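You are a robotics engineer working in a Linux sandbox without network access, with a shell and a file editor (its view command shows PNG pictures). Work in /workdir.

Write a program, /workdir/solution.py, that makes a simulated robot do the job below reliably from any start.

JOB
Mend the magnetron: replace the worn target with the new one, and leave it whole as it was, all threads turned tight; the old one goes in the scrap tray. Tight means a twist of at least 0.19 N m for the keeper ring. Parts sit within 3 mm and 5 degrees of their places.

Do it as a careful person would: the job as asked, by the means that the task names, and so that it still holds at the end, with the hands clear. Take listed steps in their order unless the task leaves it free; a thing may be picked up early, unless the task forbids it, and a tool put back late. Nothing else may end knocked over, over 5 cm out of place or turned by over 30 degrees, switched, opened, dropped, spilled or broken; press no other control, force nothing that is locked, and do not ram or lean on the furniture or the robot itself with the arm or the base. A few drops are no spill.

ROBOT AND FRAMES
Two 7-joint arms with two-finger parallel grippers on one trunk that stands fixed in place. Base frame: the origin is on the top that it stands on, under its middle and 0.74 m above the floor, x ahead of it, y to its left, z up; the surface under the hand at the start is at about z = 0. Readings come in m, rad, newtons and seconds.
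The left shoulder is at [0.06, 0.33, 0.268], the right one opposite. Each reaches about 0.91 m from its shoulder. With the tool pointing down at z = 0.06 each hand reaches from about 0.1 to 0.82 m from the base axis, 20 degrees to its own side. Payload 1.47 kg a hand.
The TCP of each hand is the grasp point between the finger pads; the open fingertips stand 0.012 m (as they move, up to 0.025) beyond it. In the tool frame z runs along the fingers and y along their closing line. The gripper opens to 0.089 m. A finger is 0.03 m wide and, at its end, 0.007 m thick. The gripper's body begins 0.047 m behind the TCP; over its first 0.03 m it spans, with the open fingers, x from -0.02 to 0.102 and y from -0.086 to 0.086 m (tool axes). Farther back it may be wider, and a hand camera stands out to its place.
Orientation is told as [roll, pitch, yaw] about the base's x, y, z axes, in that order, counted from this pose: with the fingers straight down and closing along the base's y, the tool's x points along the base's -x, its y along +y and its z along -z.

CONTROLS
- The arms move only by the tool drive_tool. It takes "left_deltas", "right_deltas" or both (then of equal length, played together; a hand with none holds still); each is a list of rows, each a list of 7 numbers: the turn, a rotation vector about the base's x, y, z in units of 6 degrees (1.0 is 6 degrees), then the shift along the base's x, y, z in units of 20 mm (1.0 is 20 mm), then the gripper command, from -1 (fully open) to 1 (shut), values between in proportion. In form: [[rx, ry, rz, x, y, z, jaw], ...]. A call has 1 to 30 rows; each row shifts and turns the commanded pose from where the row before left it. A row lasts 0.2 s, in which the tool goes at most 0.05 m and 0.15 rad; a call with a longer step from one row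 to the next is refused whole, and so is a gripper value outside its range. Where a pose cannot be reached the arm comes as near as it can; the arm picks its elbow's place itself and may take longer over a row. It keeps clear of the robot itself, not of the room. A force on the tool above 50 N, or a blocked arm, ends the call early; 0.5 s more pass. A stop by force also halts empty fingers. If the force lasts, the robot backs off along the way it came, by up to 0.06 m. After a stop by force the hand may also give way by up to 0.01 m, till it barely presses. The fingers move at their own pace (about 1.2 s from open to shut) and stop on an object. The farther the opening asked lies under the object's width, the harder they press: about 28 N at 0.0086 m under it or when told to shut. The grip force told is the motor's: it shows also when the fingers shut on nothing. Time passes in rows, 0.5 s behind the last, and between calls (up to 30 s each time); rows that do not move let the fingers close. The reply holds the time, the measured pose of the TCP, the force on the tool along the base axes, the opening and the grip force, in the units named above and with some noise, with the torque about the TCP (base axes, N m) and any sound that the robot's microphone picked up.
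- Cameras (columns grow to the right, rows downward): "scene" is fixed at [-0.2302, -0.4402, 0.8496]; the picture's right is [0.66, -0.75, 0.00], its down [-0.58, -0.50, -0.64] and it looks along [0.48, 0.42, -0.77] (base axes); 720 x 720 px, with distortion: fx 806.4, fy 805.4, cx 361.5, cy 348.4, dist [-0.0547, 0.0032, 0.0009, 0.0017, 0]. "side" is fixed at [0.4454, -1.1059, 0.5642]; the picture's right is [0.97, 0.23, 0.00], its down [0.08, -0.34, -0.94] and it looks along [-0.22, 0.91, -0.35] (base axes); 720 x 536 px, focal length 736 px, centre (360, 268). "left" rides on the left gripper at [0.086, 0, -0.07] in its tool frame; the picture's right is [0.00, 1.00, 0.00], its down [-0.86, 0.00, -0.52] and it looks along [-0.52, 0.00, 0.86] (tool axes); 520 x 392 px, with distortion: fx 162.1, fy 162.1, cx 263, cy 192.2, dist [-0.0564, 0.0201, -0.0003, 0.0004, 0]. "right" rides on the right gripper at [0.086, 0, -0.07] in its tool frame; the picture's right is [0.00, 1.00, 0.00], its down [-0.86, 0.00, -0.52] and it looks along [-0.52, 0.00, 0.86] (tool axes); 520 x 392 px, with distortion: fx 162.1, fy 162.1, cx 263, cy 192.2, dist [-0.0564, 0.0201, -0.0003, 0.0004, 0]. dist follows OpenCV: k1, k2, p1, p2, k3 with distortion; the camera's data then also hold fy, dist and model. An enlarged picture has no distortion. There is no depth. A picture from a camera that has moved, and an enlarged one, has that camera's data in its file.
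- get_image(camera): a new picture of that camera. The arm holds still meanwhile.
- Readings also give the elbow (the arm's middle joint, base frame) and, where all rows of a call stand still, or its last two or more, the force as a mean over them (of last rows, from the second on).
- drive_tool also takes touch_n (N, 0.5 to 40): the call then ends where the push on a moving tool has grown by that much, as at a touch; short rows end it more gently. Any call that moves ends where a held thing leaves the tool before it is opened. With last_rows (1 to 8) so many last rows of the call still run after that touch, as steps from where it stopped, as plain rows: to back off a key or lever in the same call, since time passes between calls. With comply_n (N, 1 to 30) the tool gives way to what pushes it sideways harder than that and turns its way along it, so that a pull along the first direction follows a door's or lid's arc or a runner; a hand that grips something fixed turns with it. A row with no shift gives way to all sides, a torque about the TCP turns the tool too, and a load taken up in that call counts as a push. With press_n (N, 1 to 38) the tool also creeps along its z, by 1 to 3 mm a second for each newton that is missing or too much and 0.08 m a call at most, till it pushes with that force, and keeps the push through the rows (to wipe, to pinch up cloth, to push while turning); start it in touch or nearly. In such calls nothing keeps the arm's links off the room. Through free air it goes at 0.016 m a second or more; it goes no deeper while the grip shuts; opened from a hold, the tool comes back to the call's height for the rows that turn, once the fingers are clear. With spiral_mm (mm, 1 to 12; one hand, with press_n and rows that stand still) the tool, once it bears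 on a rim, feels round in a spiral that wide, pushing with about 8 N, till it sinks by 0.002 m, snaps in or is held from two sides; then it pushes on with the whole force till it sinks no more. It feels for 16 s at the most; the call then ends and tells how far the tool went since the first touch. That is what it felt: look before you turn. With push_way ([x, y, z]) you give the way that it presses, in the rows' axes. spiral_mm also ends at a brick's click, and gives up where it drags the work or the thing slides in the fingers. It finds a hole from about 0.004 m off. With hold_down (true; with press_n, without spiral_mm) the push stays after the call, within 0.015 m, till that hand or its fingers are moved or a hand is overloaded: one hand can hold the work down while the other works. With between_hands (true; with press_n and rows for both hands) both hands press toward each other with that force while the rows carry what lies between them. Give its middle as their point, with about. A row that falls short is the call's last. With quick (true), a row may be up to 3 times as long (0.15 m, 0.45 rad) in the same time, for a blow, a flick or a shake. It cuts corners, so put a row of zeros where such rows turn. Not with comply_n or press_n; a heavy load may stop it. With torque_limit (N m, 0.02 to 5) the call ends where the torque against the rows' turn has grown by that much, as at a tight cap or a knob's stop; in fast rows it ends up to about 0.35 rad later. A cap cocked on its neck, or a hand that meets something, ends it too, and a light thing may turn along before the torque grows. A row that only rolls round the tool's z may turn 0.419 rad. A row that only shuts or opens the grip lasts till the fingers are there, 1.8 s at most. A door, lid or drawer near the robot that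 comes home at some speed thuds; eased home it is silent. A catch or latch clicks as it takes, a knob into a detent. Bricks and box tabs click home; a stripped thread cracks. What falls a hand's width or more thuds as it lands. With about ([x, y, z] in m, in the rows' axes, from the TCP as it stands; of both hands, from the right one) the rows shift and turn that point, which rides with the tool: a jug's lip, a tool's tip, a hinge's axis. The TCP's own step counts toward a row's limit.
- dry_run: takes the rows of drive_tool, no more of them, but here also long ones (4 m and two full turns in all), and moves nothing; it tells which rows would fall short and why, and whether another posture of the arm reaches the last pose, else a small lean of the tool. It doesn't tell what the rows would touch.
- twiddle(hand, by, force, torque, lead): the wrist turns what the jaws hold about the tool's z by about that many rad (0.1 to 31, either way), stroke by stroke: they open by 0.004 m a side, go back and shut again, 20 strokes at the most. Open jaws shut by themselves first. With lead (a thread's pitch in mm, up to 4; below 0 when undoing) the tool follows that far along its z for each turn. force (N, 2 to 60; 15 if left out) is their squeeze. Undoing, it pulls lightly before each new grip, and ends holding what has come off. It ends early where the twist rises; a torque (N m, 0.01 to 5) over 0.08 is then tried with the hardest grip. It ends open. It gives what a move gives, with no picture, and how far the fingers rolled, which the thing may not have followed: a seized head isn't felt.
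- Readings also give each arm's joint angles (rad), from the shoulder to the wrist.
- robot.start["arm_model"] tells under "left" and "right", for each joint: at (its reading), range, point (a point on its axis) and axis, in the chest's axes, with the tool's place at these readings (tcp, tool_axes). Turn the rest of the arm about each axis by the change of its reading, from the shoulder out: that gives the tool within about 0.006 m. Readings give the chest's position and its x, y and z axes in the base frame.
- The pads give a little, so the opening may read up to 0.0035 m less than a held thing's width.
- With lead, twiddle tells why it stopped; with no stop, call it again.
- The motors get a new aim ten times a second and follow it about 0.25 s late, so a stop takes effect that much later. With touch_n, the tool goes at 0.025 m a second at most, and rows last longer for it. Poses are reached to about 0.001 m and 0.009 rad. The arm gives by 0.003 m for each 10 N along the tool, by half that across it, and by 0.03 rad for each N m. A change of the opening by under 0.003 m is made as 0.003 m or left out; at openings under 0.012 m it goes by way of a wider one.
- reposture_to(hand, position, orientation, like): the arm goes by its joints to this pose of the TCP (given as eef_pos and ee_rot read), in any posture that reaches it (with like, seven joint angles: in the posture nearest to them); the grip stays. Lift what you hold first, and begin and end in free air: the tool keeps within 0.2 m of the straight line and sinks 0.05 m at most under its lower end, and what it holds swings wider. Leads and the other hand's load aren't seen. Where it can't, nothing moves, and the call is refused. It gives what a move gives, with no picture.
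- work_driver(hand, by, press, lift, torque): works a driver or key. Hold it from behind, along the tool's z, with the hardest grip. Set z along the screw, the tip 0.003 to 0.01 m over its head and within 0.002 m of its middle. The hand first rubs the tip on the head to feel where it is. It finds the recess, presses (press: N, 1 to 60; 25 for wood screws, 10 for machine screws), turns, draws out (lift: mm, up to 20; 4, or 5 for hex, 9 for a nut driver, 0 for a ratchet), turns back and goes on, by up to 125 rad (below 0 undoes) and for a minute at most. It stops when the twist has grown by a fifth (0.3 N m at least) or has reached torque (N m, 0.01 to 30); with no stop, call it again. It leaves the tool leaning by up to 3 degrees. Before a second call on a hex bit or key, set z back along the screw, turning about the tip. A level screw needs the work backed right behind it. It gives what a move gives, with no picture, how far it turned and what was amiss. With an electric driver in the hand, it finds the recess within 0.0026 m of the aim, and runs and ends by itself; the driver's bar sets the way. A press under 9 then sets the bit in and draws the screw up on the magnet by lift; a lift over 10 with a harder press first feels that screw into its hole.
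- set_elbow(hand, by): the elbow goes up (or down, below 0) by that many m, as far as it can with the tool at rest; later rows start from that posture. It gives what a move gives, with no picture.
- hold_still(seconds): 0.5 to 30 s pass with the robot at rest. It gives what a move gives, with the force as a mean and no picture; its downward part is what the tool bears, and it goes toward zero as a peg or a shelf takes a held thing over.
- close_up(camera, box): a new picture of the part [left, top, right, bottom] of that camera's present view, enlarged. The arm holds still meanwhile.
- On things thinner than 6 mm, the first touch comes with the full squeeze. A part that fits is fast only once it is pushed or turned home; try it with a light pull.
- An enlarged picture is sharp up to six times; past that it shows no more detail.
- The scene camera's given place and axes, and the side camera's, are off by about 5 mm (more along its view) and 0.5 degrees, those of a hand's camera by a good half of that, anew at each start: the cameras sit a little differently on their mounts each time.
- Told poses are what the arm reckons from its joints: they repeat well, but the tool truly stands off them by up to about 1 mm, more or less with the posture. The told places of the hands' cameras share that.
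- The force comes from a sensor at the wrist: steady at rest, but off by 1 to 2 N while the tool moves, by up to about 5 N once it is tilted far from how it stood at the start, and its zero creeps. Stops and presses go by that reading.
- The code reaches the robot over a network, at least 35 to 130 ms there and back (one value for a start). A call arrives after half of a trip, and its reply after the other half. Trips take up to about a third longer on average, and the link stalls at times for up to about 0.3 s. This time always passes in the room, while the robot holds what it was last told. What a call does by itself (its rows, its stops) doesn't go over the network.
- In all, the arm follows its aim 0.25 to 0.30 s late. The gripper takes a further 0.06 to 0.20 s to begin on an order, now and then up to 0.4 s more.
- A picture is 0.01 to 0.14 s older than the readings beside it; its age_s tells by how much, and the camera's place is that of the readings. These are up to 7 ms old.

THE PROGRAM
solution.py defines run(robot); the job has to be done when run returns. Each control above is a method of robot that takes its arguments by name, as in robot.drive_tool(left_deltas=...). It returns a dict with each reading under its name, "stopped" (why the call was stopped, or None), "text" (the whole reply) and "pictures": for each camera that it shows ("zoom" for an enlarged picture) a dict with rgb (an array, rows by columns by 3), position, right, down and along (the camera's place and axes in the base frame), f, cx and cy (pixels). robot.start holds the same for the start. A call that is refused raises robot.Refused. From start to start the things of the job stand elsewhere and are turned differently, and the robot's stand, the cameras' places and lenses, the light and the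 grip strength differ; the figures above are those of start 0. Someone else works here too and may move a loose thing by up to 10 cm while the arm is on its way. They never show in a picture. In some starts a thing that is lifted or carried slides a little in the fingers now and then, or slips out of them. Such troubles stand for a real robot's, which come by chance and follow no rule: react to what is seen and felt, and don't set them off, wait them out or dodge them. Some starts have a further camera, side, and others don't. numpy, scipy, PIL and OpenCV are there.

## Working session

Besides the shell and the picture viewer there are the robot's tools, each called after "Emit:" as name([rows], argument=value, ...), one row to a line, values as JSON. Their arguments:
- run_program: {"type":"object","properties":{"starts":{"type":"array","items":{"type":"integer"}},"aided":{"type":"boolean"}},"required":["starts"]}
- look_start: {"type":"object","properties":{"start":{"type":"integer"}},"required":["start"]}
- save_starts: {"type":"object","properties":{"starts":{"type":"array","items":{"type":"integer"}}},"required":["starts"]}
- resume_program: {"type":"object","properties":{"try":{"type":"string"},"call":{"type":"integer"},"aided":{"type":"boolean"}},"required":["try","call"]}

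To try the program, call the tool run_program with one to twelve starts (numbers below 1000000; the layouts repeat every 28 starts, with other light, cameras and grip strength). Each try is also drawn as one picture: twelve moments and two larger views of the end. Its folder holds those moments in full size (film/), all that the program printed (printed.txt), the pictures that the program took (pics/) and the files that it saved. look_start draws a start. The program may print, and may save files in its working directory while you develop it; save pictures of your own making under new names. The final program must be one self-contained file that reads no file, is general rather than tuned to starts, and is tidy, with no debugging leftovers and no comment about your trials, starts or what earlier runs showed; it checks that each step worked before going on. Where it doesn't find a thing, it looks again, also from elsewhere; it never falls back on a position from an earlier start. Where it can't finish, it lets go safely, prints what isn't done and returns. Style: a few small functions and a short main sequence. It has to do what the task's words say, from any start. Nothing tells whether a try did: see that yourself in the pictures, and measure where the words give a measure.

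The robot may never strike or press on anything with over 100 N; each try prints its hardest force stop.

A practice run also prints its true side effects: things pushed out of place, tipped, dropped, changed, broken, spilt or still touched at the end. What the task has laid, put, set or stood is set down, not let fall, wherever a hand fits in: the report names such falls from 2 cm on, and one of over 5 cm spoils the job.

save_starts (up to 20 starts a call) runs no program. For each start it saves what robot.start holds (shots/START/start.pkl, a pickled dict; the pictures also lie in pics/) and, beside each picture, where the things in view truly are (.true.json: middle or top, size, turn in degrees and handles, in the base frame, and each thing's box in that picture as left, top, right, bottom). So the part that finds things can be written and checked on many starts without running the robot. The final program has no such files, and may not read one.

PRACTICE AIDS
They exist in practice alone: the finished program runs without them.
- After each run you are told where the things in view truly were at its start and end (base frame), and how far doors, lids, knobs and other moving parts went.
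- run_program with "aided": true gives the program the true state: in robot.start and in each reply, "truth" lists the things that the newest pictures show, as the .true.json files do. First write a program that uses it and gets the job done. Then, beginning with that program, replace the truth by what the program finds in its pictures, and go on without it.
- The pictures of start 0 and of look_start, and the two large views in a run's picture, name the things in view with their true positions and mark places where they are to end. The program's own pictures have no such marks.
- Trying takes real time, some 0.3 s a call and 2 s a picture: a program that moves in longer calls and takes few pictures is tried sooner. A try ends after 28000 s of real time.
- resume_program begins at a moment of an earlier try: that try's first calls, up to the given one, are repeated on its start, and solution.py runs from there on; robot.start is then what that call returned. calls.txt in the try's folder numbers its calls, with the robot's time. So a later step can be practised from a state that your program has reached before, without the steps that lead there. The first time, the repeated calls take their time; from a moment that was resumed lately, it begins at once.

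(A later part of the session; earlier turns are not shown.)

```bash
cd /workdir && cat s2/f_hand.py s2/g_find.py
```

```text
# --------------------------------------------------------------------- the hand

POINTING_DOWN = np.diag([-1.0, 1.0, -1.0])
FULL_OPENING = 0.089
PLAY = 0.011            # by how much open fingers are wider than a part


def tip_length(opening):
    """How far the fingertips stand beyond the TCP; the fingers swing on 55 mm links."""
    return np.sqrt(0.055 ** 2 - (opening / 2 - 0.009) ** 2) - 0.030


@cache
def fingers(width, play=PLAY):
    """Points on the fingers, from open by the play to shut on this width, in tool axes."""
    ys = width / 2 + np.linspace(0.002, 0.008 + play / 2, 5)
    return lattice(steps(0.015, 0.003), [*ys, *-ys], tip_length(width) - np.array([0, 0.012, 0.024]))


@cache
def hand_body(width):
    """Points on the finger links, the gripper's body, its camera and the wrist, in tool axes."""
    links = [lattice(steps(0.02, 0.008), np.array([-1, 1]) * ((width + PLAY) / 2 + out), [tip_length(width) - back])
             for out, back in ((0.012, 0.03), (0.02, 0.036), (0.031, 0.045), (0.042, 0.053))]
    wrist = [radius * heading(around(24)) - UP * back for radius, back in
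             ((0.03, 0.075), (0.04, 0.075), (0.05, 0.075), (0.05, 0.12), (0.05, 0.18), (0.05, 0.25))]
    return np.vstack([*links, *wrist, lattice(steps(0.02, 0.01), steps(0.06, 0.01), [-0.047]),
                      lattice(np.linspace(0.03, 0.108, 9), steps(0.024, 0.008), [-0.047])])


@dataclass
class Pose:
    """A tool pose. The yaw is not wrapped; the lean is a rotation vector in tool axes."""
    position: np.ndarray
    yaw: float
    lean: np.ndarray = field(default_factory=lambda: np.zeros(3))

    @cached_property
    def frame(self):
        return Frame(self.position, rotation(UP * self.yaw) @ POINTING_DOWN @ rotation(self.lean))

    @staticmethod
    def of(frame, yaw_near):
        yaw = yaw_near + wrap(Frame(frame.position, frame.axes @ POINTING_DOWN).turn - yaw_near)
        lean = Rotation.from_matrix(frame.seen_from(Pose(frame.position, yaw).frame).axes).as_rotvec()
        return Pose(frame.position, yaw, lean)

    def shifted(self, shift, turn=0.0):
        return Pose(self.position + shift, self.yaw + turn, self.lean)

    def at(self, z):
        return Pose(at_height(self.position, z), self.yaw, self.lean)

    def angle_to(self, other):
        return abs(other.yaw - self.yaw) + np.linalg.norm(other.lean - self.lean)

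    def line_to(self, goal, step, turn_step):
        """Evenly spaced poses from here (left out) to the goal."""
        count = max(np.linalg.norm(goal.position - self.position) / step, self.angle_to(goal) / turn_step, 1)
        return [Pose(self.position + share * (goal.position - self.position), self.yaw + share * (goal.yaw - self.yaw),
                     self.lean + share * (goal.lean - self.lean))
                for share in np.linspace(0, 1, int(np.ceil(count - 1e-6)) + 1)[1:]]


class Hand:
    """One arm with its gripper and camera."""

    def __init__(self, robot, name):
        self.robot, self.name, self.reply = robot, name, robot.start
        self.side = 1 if name == "left" else -1
        self.shoulder, self.other_shoulder = (at_height(robot.start["arm_model"][arm]["point"][0], 0.0)
                                              for arm in ("left", "right")[::self.side])
        self.aim, self.opening, self.sounds = self.pose, FULL_OPENING, ""
        self.load = self.hold = None        # the part that it carries, and its frame in tool axes
        self.lens = View(robot.start["pictures"][name])
        self.mount, self.mount_error = self.lens.told.seen_from(self.pose.frame), np.zeros(6)

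    def reading(self, key):
        return np.array(self.reply[f"{self.name}_{key}"], dtype=float)

    @property
    def position(self):
        return self.reading("eef_pos")

    @property
    def pose(self):
        axes = Rotation.from_euler("xyz", self.reading("ee_rot")).as_matrix() @ POINTING_DOWN
        roll = self.side * self.reading("joint angles")[6]
        return Pose.of(Frame(self.position, axes), self.easy_yaw(self.position) + roll)

    def easy_yaw(self, position):
        """The yaw at which the wrist is in the middle of its range."""
        return bearing(position - self.shoulder) + np.pi

    def stance(self, frame):
        return Pose.of(frame, self.easy_yaw(frame.position))

    def strain(self, pose):
        """A cost that grows toward the ends of the wrist's range and of the arm's reach, and near the robot."""
        roll = abs(pose.yaw - self.easy_yaw(pose.position))
        span = apart(pose.frame.place(-0.247 * UP), self.shoulder)
        room = apart(pose.frame.place(hand_body(0.06)), self.other_shoulder).min()
        return (0.02 * roll + lack(roll, 2.4)
                + 20 * (lack(span, 0.69) + lack(0.2, span) + lack(0.11, room) + lack(0.05, pose.position[0])))

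    def outline(self):
        """Points on the hand with its load, or on the empty hand at any opening, in tool axes."""
        widths = [self.load.width] if self.load else np.linspace(0, FULL_OPENING - PLAY, 4)
        load = [self.hold.place(self.load.shape.skin[::23])] if self.load else []
        return np.vstack([*map(fingers, widths), *map(hand_body, widths), *load])

    def rows(self, poses):
        jaw = float(np.clip(1 - 2 * self.opening / FULL_OPENING, -1, 1))
        rows = []
        for a, b in zip([self.aim] + poses, poses):
            turn = Rotation.from_matrix(b.frame.axes @ a.frame.axes.T).as_rotvec() / np.radians(6)
            shift = (np.round(b.position, 4) - np.round(a.position, 4)) / 0.02
            rows.append([*map(float, turn), *map(float, shift), jaw])
        return {f"{self.name}_deltas": rows}

    def drive(self, poses, **options):
        """Run through the poses. Returns False if the move ended on the way."""
        for first in range(0, len(poses), 30):
            chunk = poses[first:first + 30]
            self.reply = self.robot.drive_tool(**self.rows(chunk), **options)
            self.sounds += self.reply["text"]
            if self.reply["stopped"] or "out of reach" in self.reply["text"] or "press_n" in options:
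                self.aim = self.pose
                if self.load and "left the tool" in str(self.reply["stopped"]):
                    raise Mishap("it slipped out of the fingers")
                return False
            self.aim = chunk[-1]
        return True

    def move(self, goal, speed=0.1, turn_speed=0.7, **options):
        return self.drive(self.aim.line_to(goal, speed / 5, turn_speed / 5), **options)

    def feel_down(self, z, speed, force):
        """Go down to z, or until the tool touches something. Returns how far above z it stopped."""
        before = self.aim
        if not self.move(before.at(z), speed, touch_n=force):
            self.aim = before.at(self.position[2])
        return self.position[2] - z

    def settle(self, position):
        """Nudge the aim until the tool is measured over the position; the joints move in small steps."""
        for _ in range(4):
            miss = at_height(position - self.position, 0)
            if np.linalg.norm(miss) < 0.0004:
                break
            self.drive([self.aim.shifted(miss * (1.0 if np.linalg.norm(miss) > 0.001 else 0.6))] * 2)

    def route(self, goal, relief):
        """The way to the goal, or to as near above it as is safe: round the shoulders, and just over all things."""
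        way = [self.aim] + self.aim.line_to(goal, 0.007, 0.047)
        for shoulder in (self.shoulder, self.other_shoulder):
            outward = np.array([at_height(pose.position, 0) - shoulder for pose in way])
            spans = np.linalg.norm(outward, axis=1)
            detours = lack(np.minimum(0.24, np.linspace(spans[0], spans[-1], len(way))), spans)
            way = [pose.shifted(unit(out) * detour) for pose, out, detour in zip(way, outward, detours)]
        outline, clearance = self.outline(), 0.013 if self.load else 0.02
        needs = [pose.position[2] + clearance - relief.gap(pose.frame.place(outline), roomy=True) for pose in way]
        needs = np.maximum(ndimage.maximum_filter1d(needs, 5), min(self.aim.position[2], goal.position[2]))
        needs[[0, -1]] = np.maximum(needs[[0, -1]], [self.aim.position[2], goal.position[2]])
        index = np.arange(len(way))
        heights = np.max(needs - 0.007 * abs(index - index[:, None]), axis=1)
        corners = [pose.at(z) for pose, z in zip(way, heights)]
        return corners[:-1:3] + [corners[-1], goal.at(needs[-1])]

    def reaches(self, poses):
        try:
            return "every row is in reach" in self.robot.dry_run(**self.rows(poses))["text"]
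        except self.robot.Refused:
            return False

    def go_to_best(self, options, relief):
        """Travel to the cheapest option in reach and return it; each is (cost, pose, poses to follow, ...)."""
        costs = np.array([cost + max(map(self.strain, [pose, *later])) for cost, pose, later, *_ in options])
        for _ in range(min(len(options), 50)):
            best = np.argmin(costs)
            _, goal, later, *_ = options[best]
            way = self.route(goal, relief)
            low = max(pose.position[2] for pose in way) < 0.45
            if low and self.reaches(way[:-2:len(way) // 12 + 1] + way[-2:] + later) and self.follow(way):
                return options[best]
            costs += [0.3 * (goal.angle_to(pose) < 0.3 and apart(goal.position, pose.position) < 0.03)
                      for _, pose, *_ in options]
            costs[best] = np.inf
        raise Mishap("the hand cannot get there")

    def follow(self, way):
        """Go along a route, then put the elbow back up. Returns False if the arm fell short."""
        poses = [pose for a, b in zip([self.aim] + way, way) for pose in a.line_to(b, 0.031, 0.145)]
        arrived = self.drive(poses) or np.linalg.norm(self.position - way[-1].position) < 0.004
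        if not arrived and self.reply["stopped"]:
            raise Mishap("the arm was held up")
        if abs(self.reading("joint angles")[4]) > 0.2 and np.linalg.norm(self.aim.lean) < 0.2:
            self.reply = self.robot.set_elbow(hand=self.name, by=0.3)
        return arrived

    def rise(self, relief):
        self.follow(self.route(self.aim.shifted(0.03 * UP), relief))

    def grip(self, opening):
        self.opening, self.load = opening, None
        self.drive([self.aim] * 2)

    def grips(self, part):
        return abs(self.reading("width") - part.width + 0.0005) < 0.003

    def rest(self):
        self.reply = self.robot.hold_still(seconds=0.5)

    def look(self):
        return View(self.robot.get_image(camera=self.name)["pictures"][self.name], self.mount_error)

    def look_closely(self, point, radius):
        """An enlarged picture of what lies within the radius of the point."""
        self.lens.camera = self.pose.frame @ self.mount
        pixels = self.lens.project(point + radius * unit(lattice(*[(-1, 0, 1)] * 3)))
        size = np.array(self.lens.rgb.shape[1::-1])
        box = size * np.clip(np.max(np.ptp(pixels, axis=0) / size), 1 / 6, 1)
        corner = np.clip((pixels.min(axis=0) + pixels.max(axis=0) - box) / 2, 0, size - box)
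        reply = self.robot.close_up(camera=self.name, box=[int(v) for v in (*corner, *(corner + box))])
        return View(reply["pictures"]["zoom"], self.mount_error)


# ---------------------------------------------------------------------- finding

LOOKOUT_HEIGHT = 0.31
SEEN = 0.5              # the share of a thing's edges that must show


def stand_aside(hand, bench):
    """Swing the idle right arm out to its side, and turn the bulge of its shoulder away from the work."""
    goal = at_height(hand.shoulder + 0.52 * heading(hand.side * np.pi / 2), 0.34)
    roll = np.clip(hand.aim.yaw - hand.easy_yaw(hand.position), -2.4, 2.4)
    hand.follow(hand.route(Pose(goal, hand.easy_yaw(goal) + roll), bench.relief()))
    with suppress(hand.robot.Refused):
        hand.robot.reposture_to(hand=hand.name, position=hand.position.tolist(),
                                orientation=hand.reading("ee_rot").tolist(),
                                like=[1.3, -0.2, -2.8, *hand.reading("joint angles")[3:].tolist()])


def hover(hand, bench, point, yaw):
    """Bring the empty hand to about this point and yaw."""
    relief, outline, options = bench.relief(), hand.outline(), []
    for turn, shift in product(steps(1.5, 0.3), [np.zeros(3), *(0.04 * heading(around(6))), *(0.09 * heading(around(6)))]):
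        pose = hand.stance(Pose(point + shift, yaw + turn).frame)
        climb = lack(0.02, relief.gap(pose.frame.place(outline), roomy=True))
        options.append((abs(turn) + 8 * np.linalg.norm(shift) + 6 * climb, pose, []))
    hand.go_to_best(options, relief)


def look_around(hand, bench, point, radius, stations):
    """Close pictures of a point from stations, each a turn of the wrist and a height above the point."""
    hand.opening = FULL_OPENING
    easy, views = hand.easy_yaw(point), []
    for turn, height in stations[::-1 if hand.aim.yaw > easy else 1]:
        hover(hand, bench, point + height * UP, easy + turn)
        views.append(hand.look_closely(point, radius))
    return views


def overview(hand, bench, turn=0.0):
    """Whole pictures of the bench from two places, looking both ways."""
    hand.opening = FULL_OPENING
    views = []
    for y, yaw in ((0.17, 0), (0.17, np.pi), (-0.15, np.pi), (-0.15, 0)):
        hover(hand, bench, np.array([0.28, y + 0.1 * turn, LOOKOUT_HEIGHT]), yaw + turn)
        views.append(hand.look())
    return views


def see(hand, thing, guess):
    """The thing's frame from one close look, or None if it is not about where it was expected."""
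    frame, support = measure(thing, guess, [hand.look_closely(guess.place(thing.middle), thing.radius + 0.015)])
    return frame if support > SEEN else None


def examine(hand, bench, thing, guess):
    """Look at a place from two sides. Returns the frame in which the thing rests there, or None."""
    point, relief = guess.place(thing.middle), bench.relief(thing, clutter=False)
    views = look_around(hand, bench, point, thing.radius + 0.025, [(-0.9, 0.11), (0.9, 0.11)])
    spots = at_height(point, 0) + lattice(steps(0.015, 0.0025), steps(0.015, 0.0025))
    fits = [measure(thing, frame, views) for frame in [guess] + resting_frames(thing, views, spots, 0.0025, relief)[:8]]
    return next((frame for frame, support in plausible(thing, fits, relief) if support > SEEN), None)


def calibrate(hand, bench, magnetron, guess):
    """Measure the magnetron's frame and the error of the camera's mount together. Returns the frame, or None."""
    views = look_around(hand, bench, guess.position + 0.01 * UP, 0.125, [(-1.2, 0.17), (0.0, 0.21), (1.2, 0.17)])
    shifts = lattice(steps(0.01, 0.002), steps(0.01, 0.002))
    guess = guess.nudged(shifts[np.argmax(scan(magnetron.shape, guess, shifts, views, 0.004))])
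    seen = [(view, *magnetron.shape.edges(guess, view.camera.position)) for view in views]

    def layout(x):
        frame = guess.nudged(x[6:9], x[9] * UP)
        for view in views:
            view.correct(x[:6])
        return [(view, frame.place(points), tangents @ frame.axes.T) for view, points, tangents in seen]

    spread = np.array([0.003] * 3 + [0.005] * 3 + [0.005, 0.005, 0.0, 0.05])
    x, support = match_edges(layout, spread, (16, 12, 9, 6, 4, 3, 2.5, 2.5))
    if support < 0.6:
        return None
    hand.mount_error = x[:6]
    return guess.nudged(x[6:9], x[9] * UP)


def sightings(hand, bench, thing, views, cells):
    """Rough frames in which pictures may show the thing: a list for the open bench and one for near other things."""
    is_part, relief = isinstance(thing, Part), bench.relief(thing, clutter=False)
    cells = cells & (apart(GRID, hand.shoulder) < 0.78) & (GRID[..., 0] > 0.02)
    cells &= signed_distance(bench.clutter > 0) > 0.01 if is_part else signed_distance(bench.clutter > 0.5) > 0.025
    for other in bench.rivals(thing):
        cells &= apart(GRID, other.centre) > 0.7 * other.radius
    alone = signed_distance(relief.covered) > thing.radius / 2
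    for region in filter(np.any, (cells & alone, cells & ~alone)):
        yield resting_frames(thing, views, GRID[region], CELL, relief)


def distinct(thing, frames, count):
    """The first few of the frames that are not in the same place."""
    centres = np.array([frame.place(thing.middle) for frame in frames])
    return [frames[k] for k in best_few(centres, -np.arange(len(frames)), count, 0.02)]


def nearby_guesses(hand, bench, thing):
    """Frames in which the thing may lie near where it was last seen, the likeliest first."""
    point, relief = at_height(thing.centre, 0.01), bench.relief(thing, clutter=False)
    views = look_around(hand, bench, point, 0.14, [(-1.2, 0.2), (0.0, 0.2), (1.2, 0.2)])
    spread = [0.003] * 3 + [0.15 * isinstance(thing, Part)] * 2 + [0.0 if thing.round else 0.1]
    fits = [refine(thing.shape, frame, views, spread, (8, 6, 4, 3))
            for frames in sightings(hand, bench, thing, views, apart(GRID, point) < 0.16) for frame in frames[:100]]
    return distinct(thing, [frame for frame, _ in plausible(thing, fits, relief)], 6)


def guesses(hand, bench, thing, views):
    """Frames in which a lost thing may lie: near its last place, in its seat, and then anywhere on the bench."""
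    if thing.frame is not None:
        with suppress(Mishap):
            frames = nearby_guesses(hand, bench, thing)
            yield from frames[:1] + [thing.seat] * isinstance(thing, Part) + frames[1:]
    for turn in (0.0, 0.7, -0.7):
        views = views or overview(hand, bench, turn)
        inset = -signed_distance(~free_cells(views))
        for frames in sightings(hand, bench, thing, views, (inset > thing.radius / 2 - 0.03) & (inset < 0.1)):
            yield from distinct(thing, frames, 3)
        views = None


def find(hand, bench, thing, views=None, check=None):
    """Search for a thing until a close look confirms it; with views, as a part of the survey."""
    thing.lost = True
    for guess in guesses(hand, bench, thing, views):
        if views:
            thing.put_at(guess)
            bench.map_clutter()
            thing.lost = True
        try:
            frame = (check or examine)(hand, bench, thing, guess)
        except Mishap:
            continue
        if frame is not None:
            return thing.put_at(frame)
    raise Failure(f"the {thing.name} was not found")


def locate(hand, bench, thing):
    """Look at a thing that is in view, and search for it if it is not where it was."""
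    frame = see(hand, thing, thing.frame)
    thing.put_at(frame) if frame else find(hand, bench, thing)


def survey(hand, bench):
    """Find the magnetron, the tray and the new target, and map the rest of the bench."""
    views = overview(hand, bench)
    bench.free = free_cells(views)
    bench.map_clutter()
    find(hand, bench, bench.magnetron, views, calibrate)
    bench.magnetron.shape = BARE_MAGNETRON
    for part in bench.parts:
        part.seat = bench.magnetron.frame @ part.seat
    *fitted, new = bench.parts
    for part in fitted:
        part.put_at(part.seat)
    for view in views:
        view.correct(hand.mount_error)
    bench.free = free_cells(views)
    find(hand, bench, bench.tray, views)
    find(hand, bench, bench.stand, views)
    bench.stand.shape = STAND
    new.put_at(bench.stand.frame.nudged(STAND_HEIGHT * UP))
    bench.map_clutter()
```

```bash
cd /workdir && cat s2/h_handle.py s2/i_steps.py
```

```text
# --------------------------------------------------------------------- handling

LEANS = (0, 0.08, -0.08, 0.16, -0.16, 0.3, -0.3, 0.45, -0.45, 0.75, 1.1)    # a positive one lifts the camera
CARRY_HEIGHT = 0.033
SHOVE = 0.06


def righting_lean(part, hold):
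    """The lean of the tool at which a part held like this is upright."""
    x, y, z = hold.axes[:, 2] * (-1 if part.either_way_up and hold.axes[2, 2] > 0 else 1)
    return np.array([-y, np.arctan2(x, -z), 0])


def crowding(pose, width, relief):
    """A cost for how near the hand comes to other things; infinite if more than the fingers would touch."""
    body = pose.frame.place(hand_body(width))
    if relief.gap(body) < 0.003:
        return np.inf
    return (min(0.5, 30 * lack(0.01, relief.gap(body, roomy=True)))
            + min(0.1, 10 * lack(0, relief.gap(pose.frame.place(fingers(width)), roomy=True))))


def grasp_option(hand, part, relief, side, lean, shift):
    """The cost and pose of a grasp across the part's side direction, as deep as the surroundings allow."""
    closing, axis = part.frame.axes @ heading(side), part.frame.axes[:, 2]
    if abs(closing[2]) > 0.35:
        return np.inf, None
    down = unit(closing * closing[2] - UP)
    axes = np.column_stack([np.cross(closing, down), closing, down]) @ rotation([0, lean, 0])
    along, half, tip = abs(axis @ axes[:, 2]), part.middle[2], tip_length(part.width)
    waist, reach = part.frame.place(half * UP), part.reach + 0.008 * (1 - along)
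    frame = Frame(waist + axes @ [shift, 0, reach - tip], axes)
    frame = frame.nudged(UP * lack(-0.0005, relief.gap(frame.place(fingers(part.width)))))
    x, _, z = frame.local(waist)
    overlap = tip - z + half * along
    on_arm = not part.round and part.frame.local(frame.place(fingers(part.width)))[:, 2].min() < 0.004
    if abs(x) > 0.013 or overlap < 0.002 or on_arm:
        return np.inf, None
    pose, righting = hand.stance(frame), righting_lean(part, part.frame.seen_from(frame))[1]
    cost = (2 * lack(1, overlap / (reach + half * along)) + abs(lean) + 2 * abs(closing[2]) + 30 * abs(x)
            + 0.5 * abs(righting) + 4 * abs(righting - np.clip(righting, min(LEANS), max(LEANS)))
            + 0.1 * abs(wrap(side - (side if part.grip_side is None else part.grip_side))))
    return cost + crowding(pose, part.width, relief), pose


def approach(hand, bench, part):
    """Hover over the part, looking for it if need be. Returns the pose in which to grasp it."""
    for _ in range(4):
        if part.lost:
            find(hand, bench, part)
        relief, options = bench.relief(part), []
        for grasp in product(around(36 if part.round else 2), LEANS, (0, 0.006, -0.006, 0.011, -0.011)):
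            cost, pose = grasp_option(hand, part, relief, *grasp)
            if np.isfinite(cost):
                options.append((cost, pose.shifted(0.03 * UP), [pose], grasp))
        hand.opening = part.width + PLAY
        *_, grasp = hand.go_to_best(options, bench.relief())
        before, frame = part.frame, see(hand, part, part.frame)
        if frame is None:
            part.lost = True
            continue
        part.put_at(frame)
        cost, pose = grasp_option(hand, part, relief, *grasp)
        if np.isfinite(cost) and frame.seen_from(before).tilt < 0.1 and hand.aim.angle_to(pose) < 0.3:
            part.grip_side = grasp[0]
            return pose
    raise Mishap("it does not show clearly")


def close_on(hand, bench, part, pose):
    """Go down round the part and shut the fingers on it."""
    hand.move(pose.at(hand.aim.position[2]))
    hand.settle(pose.position)
    if hand.feel_down(pose.position[2], 0.02, 4) < 0.003:
        hand.grip(0)
        if hand.grips(part):
            return
        hand.grip(part.width + PLAY)
    hand.rise(bench.relief())
    part.grip_side = (part.grip_side or 0) + 1.0
    raise Mishap("the fingers did not get round it")


def check_hold(hand):
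    """See how the part now sits in the fingers."""
    frame = see(hand, hand.load, hand.pose.frame @ hand.hold)
    if not hand.grips(hand.load):
        raise Mishap("it slipped out of the fingers")
    if frame is not None:
        hand.hold = frame.seen_from(hand.pose.frame)


def shove_options(hand, bench, part):
    """Ways for the shut fingertips to push the part along: from behind it, or from within its hole."""
    relief, with_part, tips = bench.relief(part), bench.relief(), fingers(0.0, 0.0)
    room = signed_distance(~bench.free | relief.covered)
    body, stretch = part.frame.place(part.shape.skin[::7]), np.linspace(0, SHOVE, 13)[:, None, None]
    for angle, turn, lean, behind in product(around(24), around(4), (0, 0.4, 0.75, 1.1), (0.011, 0.02, 0.03, -0.022)):
        way = heading(angle)
        back = at_height(part.centre, 0.1) - way * (np.max((part.centre - body) @ way) + behind)
        tool = Pose(np.zeros(3), angle + turn, np.array([0, lean, 0])).frame
        tool = tool.nudged(back - tool.place(tip_length(0.0) * UP))
        swept = tool.place(tips) + stretch * way
        sink = min(with_part.gap(swept[0]), relief.gap(swept).min()) - 0.001
        bite = sink - with_part.gap(swept).min()
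        start = hand.stance(tool.nudged(-sink * UP))
        end, blocked = start.shifted(SHOVE * way), relief.overlap(body + stretch[4:] * way).max()
        cost = (lean + 0.5 * np.cos(turn) ** 2 + 100 * lack(0.005, bite) + 5 * blocked
                + 15 * lack(part.radius + 0.04, room.flat[np.argmin(apart(GRID, part.centre + SHOVE * way))])
                + np.sin(part.frame.tilt) * (1 - abs(way @ part.frame.axes[:, 2]))
                + crowding(start, 0.0, with_part) + crowding(end, 0.0, relief))
        if bite > 0.002 and blocked < 0.4 and np.isfinite(cost):
            yield cost, start.shifted(0.03 * UP), [start, end]


def shove(hand, bench, part):
    """Push a part that the fingers cannot get round toward open room."""
    if part.lost:
        find(hand, bench, part)
    _, _, (start, end) = hand.go_to_best(list(shove_options(hand, bench, part)), bench.relief())
    hand.grip(0)
    if hand.feel_down(start.position[2], 0.02, 4) > 0.0005:
        hand.move(hand.aim.shifted(0.001 * UP))
    hand.move(end.at(hand.aim.position[2]), 0.02, touch_n=8)
    hand.move(hand.aim.shifted(0.003 * unit(start.position - end.position)))
    part.frame, part.lost = part.frame.nudged(at_height(hand.position - start.position, 0)), True
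    hand.move(hand.aim.shifted(0.06 * UP), 0.03)


def pick(hand, bench, part):
    """Take the part and lift it straight out of where it sits."""
    part.misses += 1
    if part.misses % 3 == 0 and not part.is_seat(part.frame):
        shove(hand, bench, part)
    close_on(hand, bench, part, approach(hand, bench, part))
    part.misses = 0
    hand.load, hand.hold, hand.sounds = part, part.frame.seen_from(hand.pose.frame), ""
    outline = hand.pose.frame.place(hand.outline())
    rise = max(0.013 - bench.relief(part).gap(outline, roomy=True), CARRY_HEIGHT - outline[:, 2].min())
    hand.move(hand.aim.shifted(rise * UP), 0.02)
    check_hold(hand)


def placing_pose(hand, place, yaw, relief):
    """The pose in which the held part, as upright as the hand can lean, or else the fingertips come to rest."""
    part = hand.load
    lean = np.clip(righting_lean(part, hand.hold), [-0.3, min(LEANS), 0], [0.3, max(LEANS), 0])
    tool = Pose(np.zeros(3), yaw, lean).frame
    held = tool @ hand.hold
    foot = at_height(held.place(part.middle), held.place(part.shape.points)[:, 2].min())
    tool = tool.nudged(at_height(place.place(part.middle), place.position[2]) - foot)
    return hand.stance(tool.nudged(UP * lack(0, relief.gap(tool.place(fingers(part.width))))))


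def matching_yaw(hand, place):
    """The yaw of the tool at which the held part is turned like the place."""
    return hand.pose.yaw + wrap(place.turn - (hand.pose.frame @ hand.hold).turn)


def put(hand, bench, places, keyed=False):
    """Carry the held part to one of the places, lower it there by feel and let go."""
    part, relief, options = hand.load, bench.relief(hand.load), []
    for (rank, place), turn in product(enumerate(places), [0.0] if keyed else wrap(around(36))):
        pose = placing_pose(hand, place, matching_yaw(hand, place) + turn, relief)
        cost = 0.3 * rank + 0.1 * abs(turn) + crowding(pose, part.width, relief)
        if np.isfinite(cost):
            options.append((cost, pose.shifted(lack(CARRY_HEIGHT, place.position[2]) * UP), [pose], place))
    *_, place = hand.go_to_best(options, relief)
    check_hold(hand)
    pose = placing_pose(hand, place, matching_yaw(hand, place) if keyed else hand.aim.yaw, relief)
    hand.move(pose.at(hand.aim.position[2]), 0.03)
    hand.settle(pose.position)
    above = hand.aim
    hand.feel_down(pose.position[2] - 0.003, 0.01, 4)
    if hand.position[2] > pose.position[2] + 0.005 and place is part.seat:
        hand.drive([hand.aim] * 2, press_n=8, spiral_mm=3, push_way=[0, 0, -1])
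    if hand.position[2] > pose.position[2] + 0.005:
        hand.move(above, 0.02)
        bench.free &= apart(GRID, place.place(part.middle)) > part.radius
        raise Mishap("it does not go down")
    release(hand, bench, place)


def release(hand, bench, place):
    """Open the fingers, so that the part settles on the place, and draw them up."""
    part, held = hand.load, hand.pose.frame @ hand.hold
    part.put_at(held.nudged(UP * (place.position[2] + 0.001 - held.place(part.shape.points)[:, 2].min())))
    hand.grip(part.width + PLAY)
    hand.rise(bench.relief())


def park(hand, bench):
    part = hand.load
    part.frame = hand.pose.frame @ hand.hold
    put(hand, bench, bench.parking(part, hand.shoulder))


def empty_hand(hand, bench):
    """Set down what is still in the fingers, or note that it is gone."""
    part = hand.load
    if part:
        hand.rest()
        hand.rest()
        if hand.grips(part):
            return park(hand, bench)
        part.frame, part.lost = hand.pose.frame @ hand.hold, True
        hand.grip(part.width + PLAY)
        hand.rise(bench.relief())


# ------------------------------------------------------------------- the thread

PITCH = 0.001
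TIGHT = 0.30            # N m


def loosening_stroke(hand, sweep):
    """Turn the ring out by one stroke. Returns True if it then follows a light pull."""
    hand.move(hand.aim.shifted(0, sweep), turn_speed=1.0)
    hand.rest()
    down, force = hand.aim, hand.reading("ft_force")[2]
    hand.move(down.shifted(0.003 * UP), 0.01)
    hand.rest()
    free = hand.reading("ft_force")[2] > min(force, 0) - 2.5 and hand.reading("ft_force")[2] > -3.5
    hand.move(down, 0.01)
    return free


def tightening_stroke(hand, sweep):
    """Turn the ring in by one stroke. Returns True once it has taken the full twist."""
    hand.move(hand.aim.shifted(-0.001 * UP))
    hand.rest()
    zero = hand.reading("torque")[2]
    if hand.move(hand.aim.shifted(0, sweep), turn_speed=0.8, torque_limit=0.2):
        return False
    twists = []
    while len(twists) < 12 and max(twists, default=0) < TIGHT:
        hand.move(hand.aim.shifted(0, -0.04))
        hand.rest()
        twists.append(hand.reading("torque")[2] - zero)
    return max(twists) > 0.8 * TIGHT


def turn_ring(hand, bench, ring, way, stroke):
    """Turn the ring (way 1 undoes it) stroke by stroke, in the widest sweep for which the hand has room."""
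    grasp = Pose(ring.frame.place((ring.middle[2] - ring.reach + tip_length(ring.width)) * UP), 0.0)
    relief, options = bench.relief(ring), []
    for half, yaw in product((0.96, 0.7, 0.45), hand.easy_yaw(grasp.position) + steps(2, 0.2)):
        poses = [grasp.shifted(0, yaw + way * turn) for turn in np.linspace(-half, half, 9)]
        cost = max(crowding(pose, ring.width, relief) for pose in poses) - 2 * half
        if np.isfinite(cost):
            options.append((cost, poses[0].shifted(0.03 * UP), poses, 2 * way * half))
    hand.opening = ring.width + PLAY
    _, _, (first, *_), sweep = hand.go_to_best(options, bench.relief())
    close_on(hand, bench, ring, first)
    start = hand.aim
    for _ in range(int(6 * TAU / abs(sweep))):
        finished = stroke(hand, sweep)
        hand.grip(ring.width + PLAY)
        lead = PITCH * sweep / TAU * UP
        start, ring.frame = start.shifted(lead), ring.frame.nudged(lead)
        if finished:
            return hand.rise(bench.relief())
        hand.move(hand.aim.at(start.position[2]))
        hand.move(start, turn_speed=2.0)
        hand.grip(0)
        if not hand.grips(ring):
            break
    hand.grip(ring.width + PLAY)
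    hand.rise(bench.relief())
    raise Mishap("its thread does not run")


def loosen(hand, bench, ring):
    if ring.screwed:
        if ring.lost:
            find(hand, bench, ring)
        if ring.is_seat(ring.frame):
            turn_ring(hand, bench, ring, 1, loosening_stroke)
        ring.screwed = False


# ---------------------------------------------------------------------- the job

def confirm_seated(hand, bench, part, limits=HOME):
    """Look from two sides whether the part sits in its seat."""
    aside, height, tilt = limits
    views = look_around(hand, bench, part.seat.place(part.middle), part.radius + 0.015, [(-0.7, 0.07), (0.7, 0.07)])
    frame, support = measure(part, part.seat.nudged(height * UP), views)
    part.frame, part.lost = frame if support > SEEN else part.seat, support <= SEEN
    off = part.frame.seen_from(part.seat)
    if (part.lost or np.linalg.norm(off.position[:2]) > aside or off.position[2] > height or off.tilt > tilt
            or not part.round and abs(off.turn) > 0.06):
        raise Mishap("it does not sit in its place")


def take_off(hand, bench, part):
    loosen(hand, bench, part)
    pick(hand, bench, part)
    park(hand, bench)
    locate(hand, bench, part)
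    if apart(part.centre, bench.magnetron.frame.position) < 0.1:
        raise Mishap("it is still on the magnetron")


def locate_tray(hand, bench):
    frame = examine(hand, bench, bench.tray, bench.tray.frame)
    if frame is None:
        return find(hand, bench, bench.tray)
    bench.tray.put_at(frame)


def scrap(hand, bench, part):
    locate_tray(hand, bench)
    try:
        pick(hand, bench, part)
    except Mishap:
        if hand.load is None and bench.in_tray(part):
            return
        raise
    shifts = [np.zeros(3), *(0.018 * heading(around(4)))]
    put(hand, bench, [Frame(bench.tray.frame.place(shift + TRAY_FLOOR * UP)) for shift in shifts])
    locate(hand, bench, part)
    locate_tray(hand, bench)
    if not bench.in_tray(part):
        raise Mishap("it is not in the tray")


def fit(hand, bench, part):
    pick(hand, bench, part)
    if np.linalg.norm(righting_lean(part, hand.hold)) > 0.35:
        raise Mishap("it has to be set upright first")
    put(hand, bench, [part.seat], keyed=not part.round)
    confirm_seated(hand, bench, part, part.leeway)


def screw_on(hand, bench, ring):
    loosen(hand, bench, ring)
    fit(hand, bench, ring)
    ring.screwed = True
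    turn_ring(hand, bench, ring, -1, tightening_stroke)
    confirm_seated(hand, bench, ring)


def press_on(hand, bench, part):
    """Fit the part, then push on its top with the fingertips until it snaps home."""
    fit(hand, bench, part)
    top = part.seat.position[2] + 2 * part.middle[2] + tip_length(part.push_opening)
    pushes = [Pose(at_height(part.seat.position, top), hand.aim.yaw + turn) for turn in steps(3, 0.3)]
    hand.go_to_best([(0.1 * hand.aim.angle_to(pose), pose, [pose.at(top - 0.01)]) for pose in pushes], bench.relief())
    hand.grip(part.push_opening)
    above = hand.aim
    hand.feel_down(top, 0.015, 4)
    home = "snap" in hand.sounds
    while not home and hand.position[2] > top - 0.004 and hand.aim.position[2] > top - 0.025:
        hand.move(hand.aim.shifted(-0.002 * UP), 0.005)
        home = "snap" in hand.sounds or hand.reading("ft_force")[2] > 36
    hand.move(above, 0.03)
    confirm_seated(hand, bench, part)
    if not home:
        raise Mishap("it did not snap home")


def persist(hand, bench, step, part):
    """Do a step, beginning anew with an empty hand after each mishap."""
    for _ in range(12):
        try:
            empty_hand(hand, bench)
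            return step(hand, bench, part)
        except Mishap as mishap:
            print(f"{part.name}: {mishap}")
    raise Failure(f"the {part.name} went wrong too often")


def withdraw(hand, bench):
    """Set down what the hand still holds, and lift it clear."""
    try:
        empty_hand(hand, bench)
    except Mishap:
        if hand.load:
            width, hand.load = hand.load.width, None
            hand.feel_down(0.0, 0.015, 4)
            hand.grip(width + PLAY)
    hand.move(hand.aim.at(max(hand.aim.position[2], 0.26)))


def run(robot):
    hand, bench = Hand(robot, "left"), Bench()
    shutter, chimney, shield, ring, worn, new = bench.parts
    todo = [(take_off, shutter), (take_off, chimney), (take_off, shield), (take_off, ring), (scrap, worn),
            (fit, new), (screw_on, ring), (press_on, shield), (fit, chimney), (press_on, shutter)]
    try:
        stand_aside(Hand(robot, "right"), bench)
        survey(hand, bench)
        while todo:
            persist(hand, bench, *todo[0])
            todo.pop(0)
        print("The magnetron is mended.")
    except (Failure, Mishap, robot.Refused) as failure:
        print(f"Stopped: {failure}. Not done:",
              "; ".join(f"{step.__name__.replace('_', ' ')} the {part.name}" for step, part in todo))
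    withdraw(hand, bench)
```

```bash
cd /workdir && cat s2/z_dev.py exp_drop.py ed.py
```

```text
# ---- development aids (not in the final program)
import os, pickle, functools, traceback, time as _time
_LOG = open('log.txt', 'w'); _S = dict(n=0, tag=[], truth={}, call=0)
np.set_printoptions(suppress=True, linewidth=200)
def _log(*a): print(*a, file=_LOG, flush=True)
def _fmt(f):
    return None if f is None else f"[{' '.join(f'{1000*v:.1f}' for v in f.position)}] tilt {np.degrees(f.tilt):.1f} turn {np.degrees(f.turn):.1f}"
class _Proxy:
    def __init__(self, robot): self._r = robot; self.start = robot.start; self.Refused = robot.Refused
    def __getattr__(self, name):
        def call(**kw):
            _S['call'] += 1
            try: r = getattr(self._r, name)(**kw)
            except self.Refused as e: _log('   REFUSED', name, e); raise
            opts = ' '.join(f'{k}={v}' for k, v in kw.items() if not k.endswith('deltas'))
            rows = next((len(v) for k, v in kw.items() if k.endswith('deltas')), '')
            h = 'right' if 'right_deltas' in kw or kw.get('hand') == 'right' else 'left'
            if name == 'dry_run':
                if 'every row is in reach' not in r['text']: _log('   dry', r['text'][:160].replace('\n', ' '))
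            elif name in ('get_image', 'close_up'):
                _S['n'] += 1; os.makedirs('data', exist_ok=True)
                for t in r.get('truth') or []: _S['truth'][t['name']] = t
                pickle.dump(dict(picture=list(r['pictures'].values())[0], truth=r.get('truth'), tag=' '.join(_S['tag']), mount_error=_S['hand'].mount_error, pose=_S['hand'].pose.frame.position), open(f"data/{_S['n']:03d}.pkl", 'wb'))
                _log(f"   #{_S['call']} pic {_S['n']}")
            else:
                extra = [l for l in r['text'].split('\n') if not l.startswith(('clock', 'left_', 'right_', 'chest', 'left joints', 'right joints', 'stops so far'))]
                _log(f"   #{_S['call']} {r['clock']} {name[:5]} {rows} p={r[h+'_eef_pos']} r={r[h+'_ee_rot']} F={r[h+'_ft_force']} T={r[h+'_torque']} w={r[h+'_width']} g={r[h+'_finger_force']}", opts, ' | '.join(extra)[:260])
            return r
        return call
def _wrap(name):
    f = globals()[name]
    @functools.wraps(f)
    def g(*a, **k):
        things = [x.name for x in a if isinstance(x, Thing)]
        for x in a:
            if isinstance(x, Hand) and x.name == 'left': _S['hand'] = x
            if isinstance(x, Bench): _S['bench'] = x
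        _S['tag'].append(' '.join([name] + things * (len(_S['tag']) == 0 or name in ('find',))))
        _log('==', ' > '.join(_S['tag']), *[_fmt(x) for x in a if isinstance(x, Frame)])
        try:
            r = f(*a, **k)
            if name in ('examine', 'calibrate'): _log('->', name, _fmt(r), 'mount', np.round(1000 * _S['hand'].mount_error, 1))
            if name == 'survey': pickle.dump(dict(free=a[1].free, clutter=a[1].clutter, frames={t.name: (t.frame.position, t.frame.axes) for t in a[1].others(None)}), open('bench.pkl', 'wb'))
            return r
        except (Mishap, Failure) as e: _log('!!', name, type(e).__name__, e); raise
        finally: _S['tag'].pop()
    globals()[name] = g
for _n in 'shove survey find examine calibrate overview approach close_on check_hold pick put release park empty_hand turn_ring confirm_seated take_off scrap fit screw_on press_on withdraw'.split(): _wrap(_n)
_measure = measure
def measure(thing, guess, views):
    f, s = _measure(thing, guess, views); t = _S['truth'].get(thing.name.replace(' on its stand', ''))
    d = ' '.join(f'{1000*v:.1f}' for v in f.position - guess.position)
    _log(f'measure {thing.name}: {_fmt(f)} s={s:.2f} d=({d})', '' if not t else f"| true {t['centre']} z{t['foot_top_z']} yaw {t['yaw']} tilt {t['tilt']}")
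    return f, s
_rest = resting_frames
def resting_frames(thing, views, spots, step, relief):
    f = _rest(thing, views, spots, step, relief)
    if step > 0.004: _log('cands', len(spots), *[f'{_fmt(x)};' for x in distinct(thing, f, 3)])
    return f
_match = match_edges
def match_edges(layout, spread, reaches):
    x, s = _match(layout, spread, reaches)
    if len(spread) == 10: _log('calibration', np.round(1000 * x, 1), round(s, 2))
    return x, s
_best = Hand.go_to_best
def _go(self, options, relief):
    o = _best(self, options, relief); p = o[2][0] if o[2] else o[1]
    _log(f'chose cost {o[0]:.2f} strain {self.strain(p):.2f} of {len(options)} at {np.round(p.position, 4)} yaw {p.yaw:.2f} lean {np.round(p.lean, 2)}', *[np.round(x, 3) for x in o[3:] if not isinstance(x, Frame)])
    return o
Hand.go_to_best = _go
_run = run
def run(robot):
    try: _run(_Proxy(robot))
    except Exception: _log(traceback.format_exc()); print(traceback.format_exc()[-1200:])
    _log('cpu', _time.process_time())


_follow = Hand.follow
def _dropping(self, way):
    if 'rng' not in _S: _S['rng'] = np.random.default_rng(int(self.robot.start['pictures']['left']['rgb'][::7, ::7].sum())); _S['drops'] = 0; _S['rng2'] = np.random.default_rng(int(self.robot.start['pictures']['left']['rgb'][::5, ::7].sum()))
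    rng = _S['rng']
    poses = [pose for a, b in zip([self.aim] + way, way) for pose in a.line_to(b, 0.031, 0.145)]
    if self.load and _S['drops'] < 3 and 4 < len(poses) <= 30 and rng.random() < 0.3:
        _S['drops'] += 1; k = int(rng.integers(0, len(poses) - 3))
        rows = self.rows(poses[:k + 3])
        for row in rows['left_deltas'][k:]: row[6] = float(1 - 2 * (self.load.width + 0.008) / FULL_OPENING)
        _log('!! INJECT', self.load.name, k, len(poses)); print('injected drop:', self.load.name)
        if _S['rng2'].random() < 0.3: self.load.misses = 2; _log('!! FORCED SHOVE')
        self.reply = self.robot.drive_tool(**rows); self.aim = self.pose
        raise Mishap("it slipped out of the fingers")
    return _follow(self, way)
Hand.follow = _dropping
def sub(path, old, new, count=1):
    s=open('/workdir/s2/'+path).read()
    assert s.count(old)>=1, (path, old)
    assert count!=1 or s.count(old)==1, (path, old, s.count(old))
    open('/workdir/s2/'+path,'w').write(s.replace(old,new))
```

```bash
cd /workdir && ls runs | tail -30 && ls runs/024_start66 && grep -n "lean \[.*1\.1\|!!" runs/024_start66/log.txt | cut -c1-220 | head -50; cat ik.py | head -80
```

```text
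022_start24
022_start25
022_start26
022_start27
022_start4
022_start7
023_start28
023_start32
023_start33
023_start35
023_start37
023_start39
023_start44
023_start46
023_start48
023_start50
023_start51
023_start53
024_start28
024_start32
024_start33
024_start37
024_start46
024_start48
024_start50
024_start51
024_start53
024_start57
024_start62
024_start66
bench.pkl
calls.txt
data
film
film.png
log.txt
pics
printed.txt
solution.py
129:!! INJECT chimney 4 12
130:!! FORCED SHOVE
132:!! put Mishap it slipped out of the fingers
133:!! park Mishap it slipped out of the fingers
134:!! take_off Mishap it slipped out of the fingers
172:!! shove Mishap the hand cannot get there
173:!! pick Mishap the hand cannot get there
174:!! take_off Mishap the hand cannot get there
197:!! INJECT chimney 0 8
199:!! put Mishap it slipped out of the fingers
200:!! park Mishap it slipped out of the fingers
201:!! take_off Mishap it slipped out of the fingers
414:!! INJECT keeper ring 2 11
415:!! FORCED SHOVE
417:!! put Mishap it slipped out of the fingers
418:!! park Mishap it slipped out of the fingers
419:!! take_off Mishap it slipped out of the fingers
512:chose cost 0.55 strain 0.01 of 11 at [ 0.302  -0.1359  0.0237] yaw 1.75 lean [ 0.   1.1 -0. ]
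689:!! fit Mishap it has to be set upright first
690:!! screw_on Mishap it has to be set upright first
697:chose cost 0.55 strain 0.01 of 11 at [ 0.3017 -0.1359  0.0236] yaw 1.75 lean [0.  1.1 0. ]
708:!! put Mishap it does not go down
709:!! park Mishap it does not go down
710:!! empty_hand Mishap it does not go down
717:chose cost 0.35 strain 0.01 of 15 at [0.3119 0.1201 0.0356] yaw 1.74 lean [ 0.   1.1 -0. ]
751:!! fit Mishap it has to be set upright first
752:!! screw_on Mishap it has to be set upright first
759:chose cost 0.49 strain 0.02 of 21 at [0.3255 0.0685 0.0237] yaw 1.53 lean [0.  1.1 0. ]
768:!! put Mishap it does not go down
769:!! park Mishap it does not go down
770:!! empty_hand Mishap it does not go down
777:chose cost 0.52 strain 0.02 of 16 at [0.3288 0.16   0.0236] yaw 1.69 lean [-0.   1.1 -0. ]
1102:!! put Mishap the hand cannot get there
1103:!! fit Mishap the hand cannot get there
1104:!! press_on Mishap the hand cannot get there
1141:!! put Mishap the hand cannot get there
1142:!! fit Mishap the hand cannot get there
1143:!! press_on Mishap the hand cannot get there
1180:!! put Mishap the hand cannot get there
1181:!! fit Mishap the hand cannot get there
1182:!! press_on Mishap the hand cannot get there
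1221:!! put Mishap the hand cannot get there
1222:!! fit Mishap the hand cannot get there
1223:!! press_on Mishap the hand cannot get there
1260:!! put Mishap the hand cannot get there
1261:!! fit Mishap the hand cannot get there
1262:!! press_on Mishap the hand cannot get there
1307:!! put Mishap the hand cannot get there
1308:!! fit Mishap the hand cannot get there
1309:!! press_on Mishap the hand cannot get there
import pickle,numpy as np
from scipy.spatial.transform import Rotation as Rot
st=pickle.load(open('shots/0/start.pkl','rb'))
def fk(h,q):
    m=st['arm_model'][h]; R=np.eye(3); t=np.zeros(3); pts=[]
    for p,a,q0,qq in zip(m['point'],m['axis'],m['at'],q):
        p=np.array(p);a=np.array(a)/np.linalg.norm(a)
        pts.append(R@p+t)
        Rj=Rot.from_rotvec(a*(qq-q0)).as_matrix()
        t=R@(p-Rj@p)+t; R=R@Rj
    return R@np.array(m['tcp'])+t+[0,0,0.268], R@np.array(m['tool_axes']).T, np.array(pts)+[0,0,0.268]
if __name__=='__main__':
    from scipy.optimize import least_squares
    for z in [0.025,0.08,0.18,0.33]:
        for r in [0.15,0.17,0.19,0.21,0.25,0.3,0.5,0.65,0.7,0.73,0.76]:
            def f(x):
                p,R,_=fk('right',[0,x[0],0,x[1],0,x[2],0]); return [p[0]-0.06-r,p[2]-z,R[0,2]]
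            s=least_squares(f,[-0.3,2.4,1.0]); print(z,r,np.round(s.x,2),round(s.cost,6),end=' | ')
        print()
```

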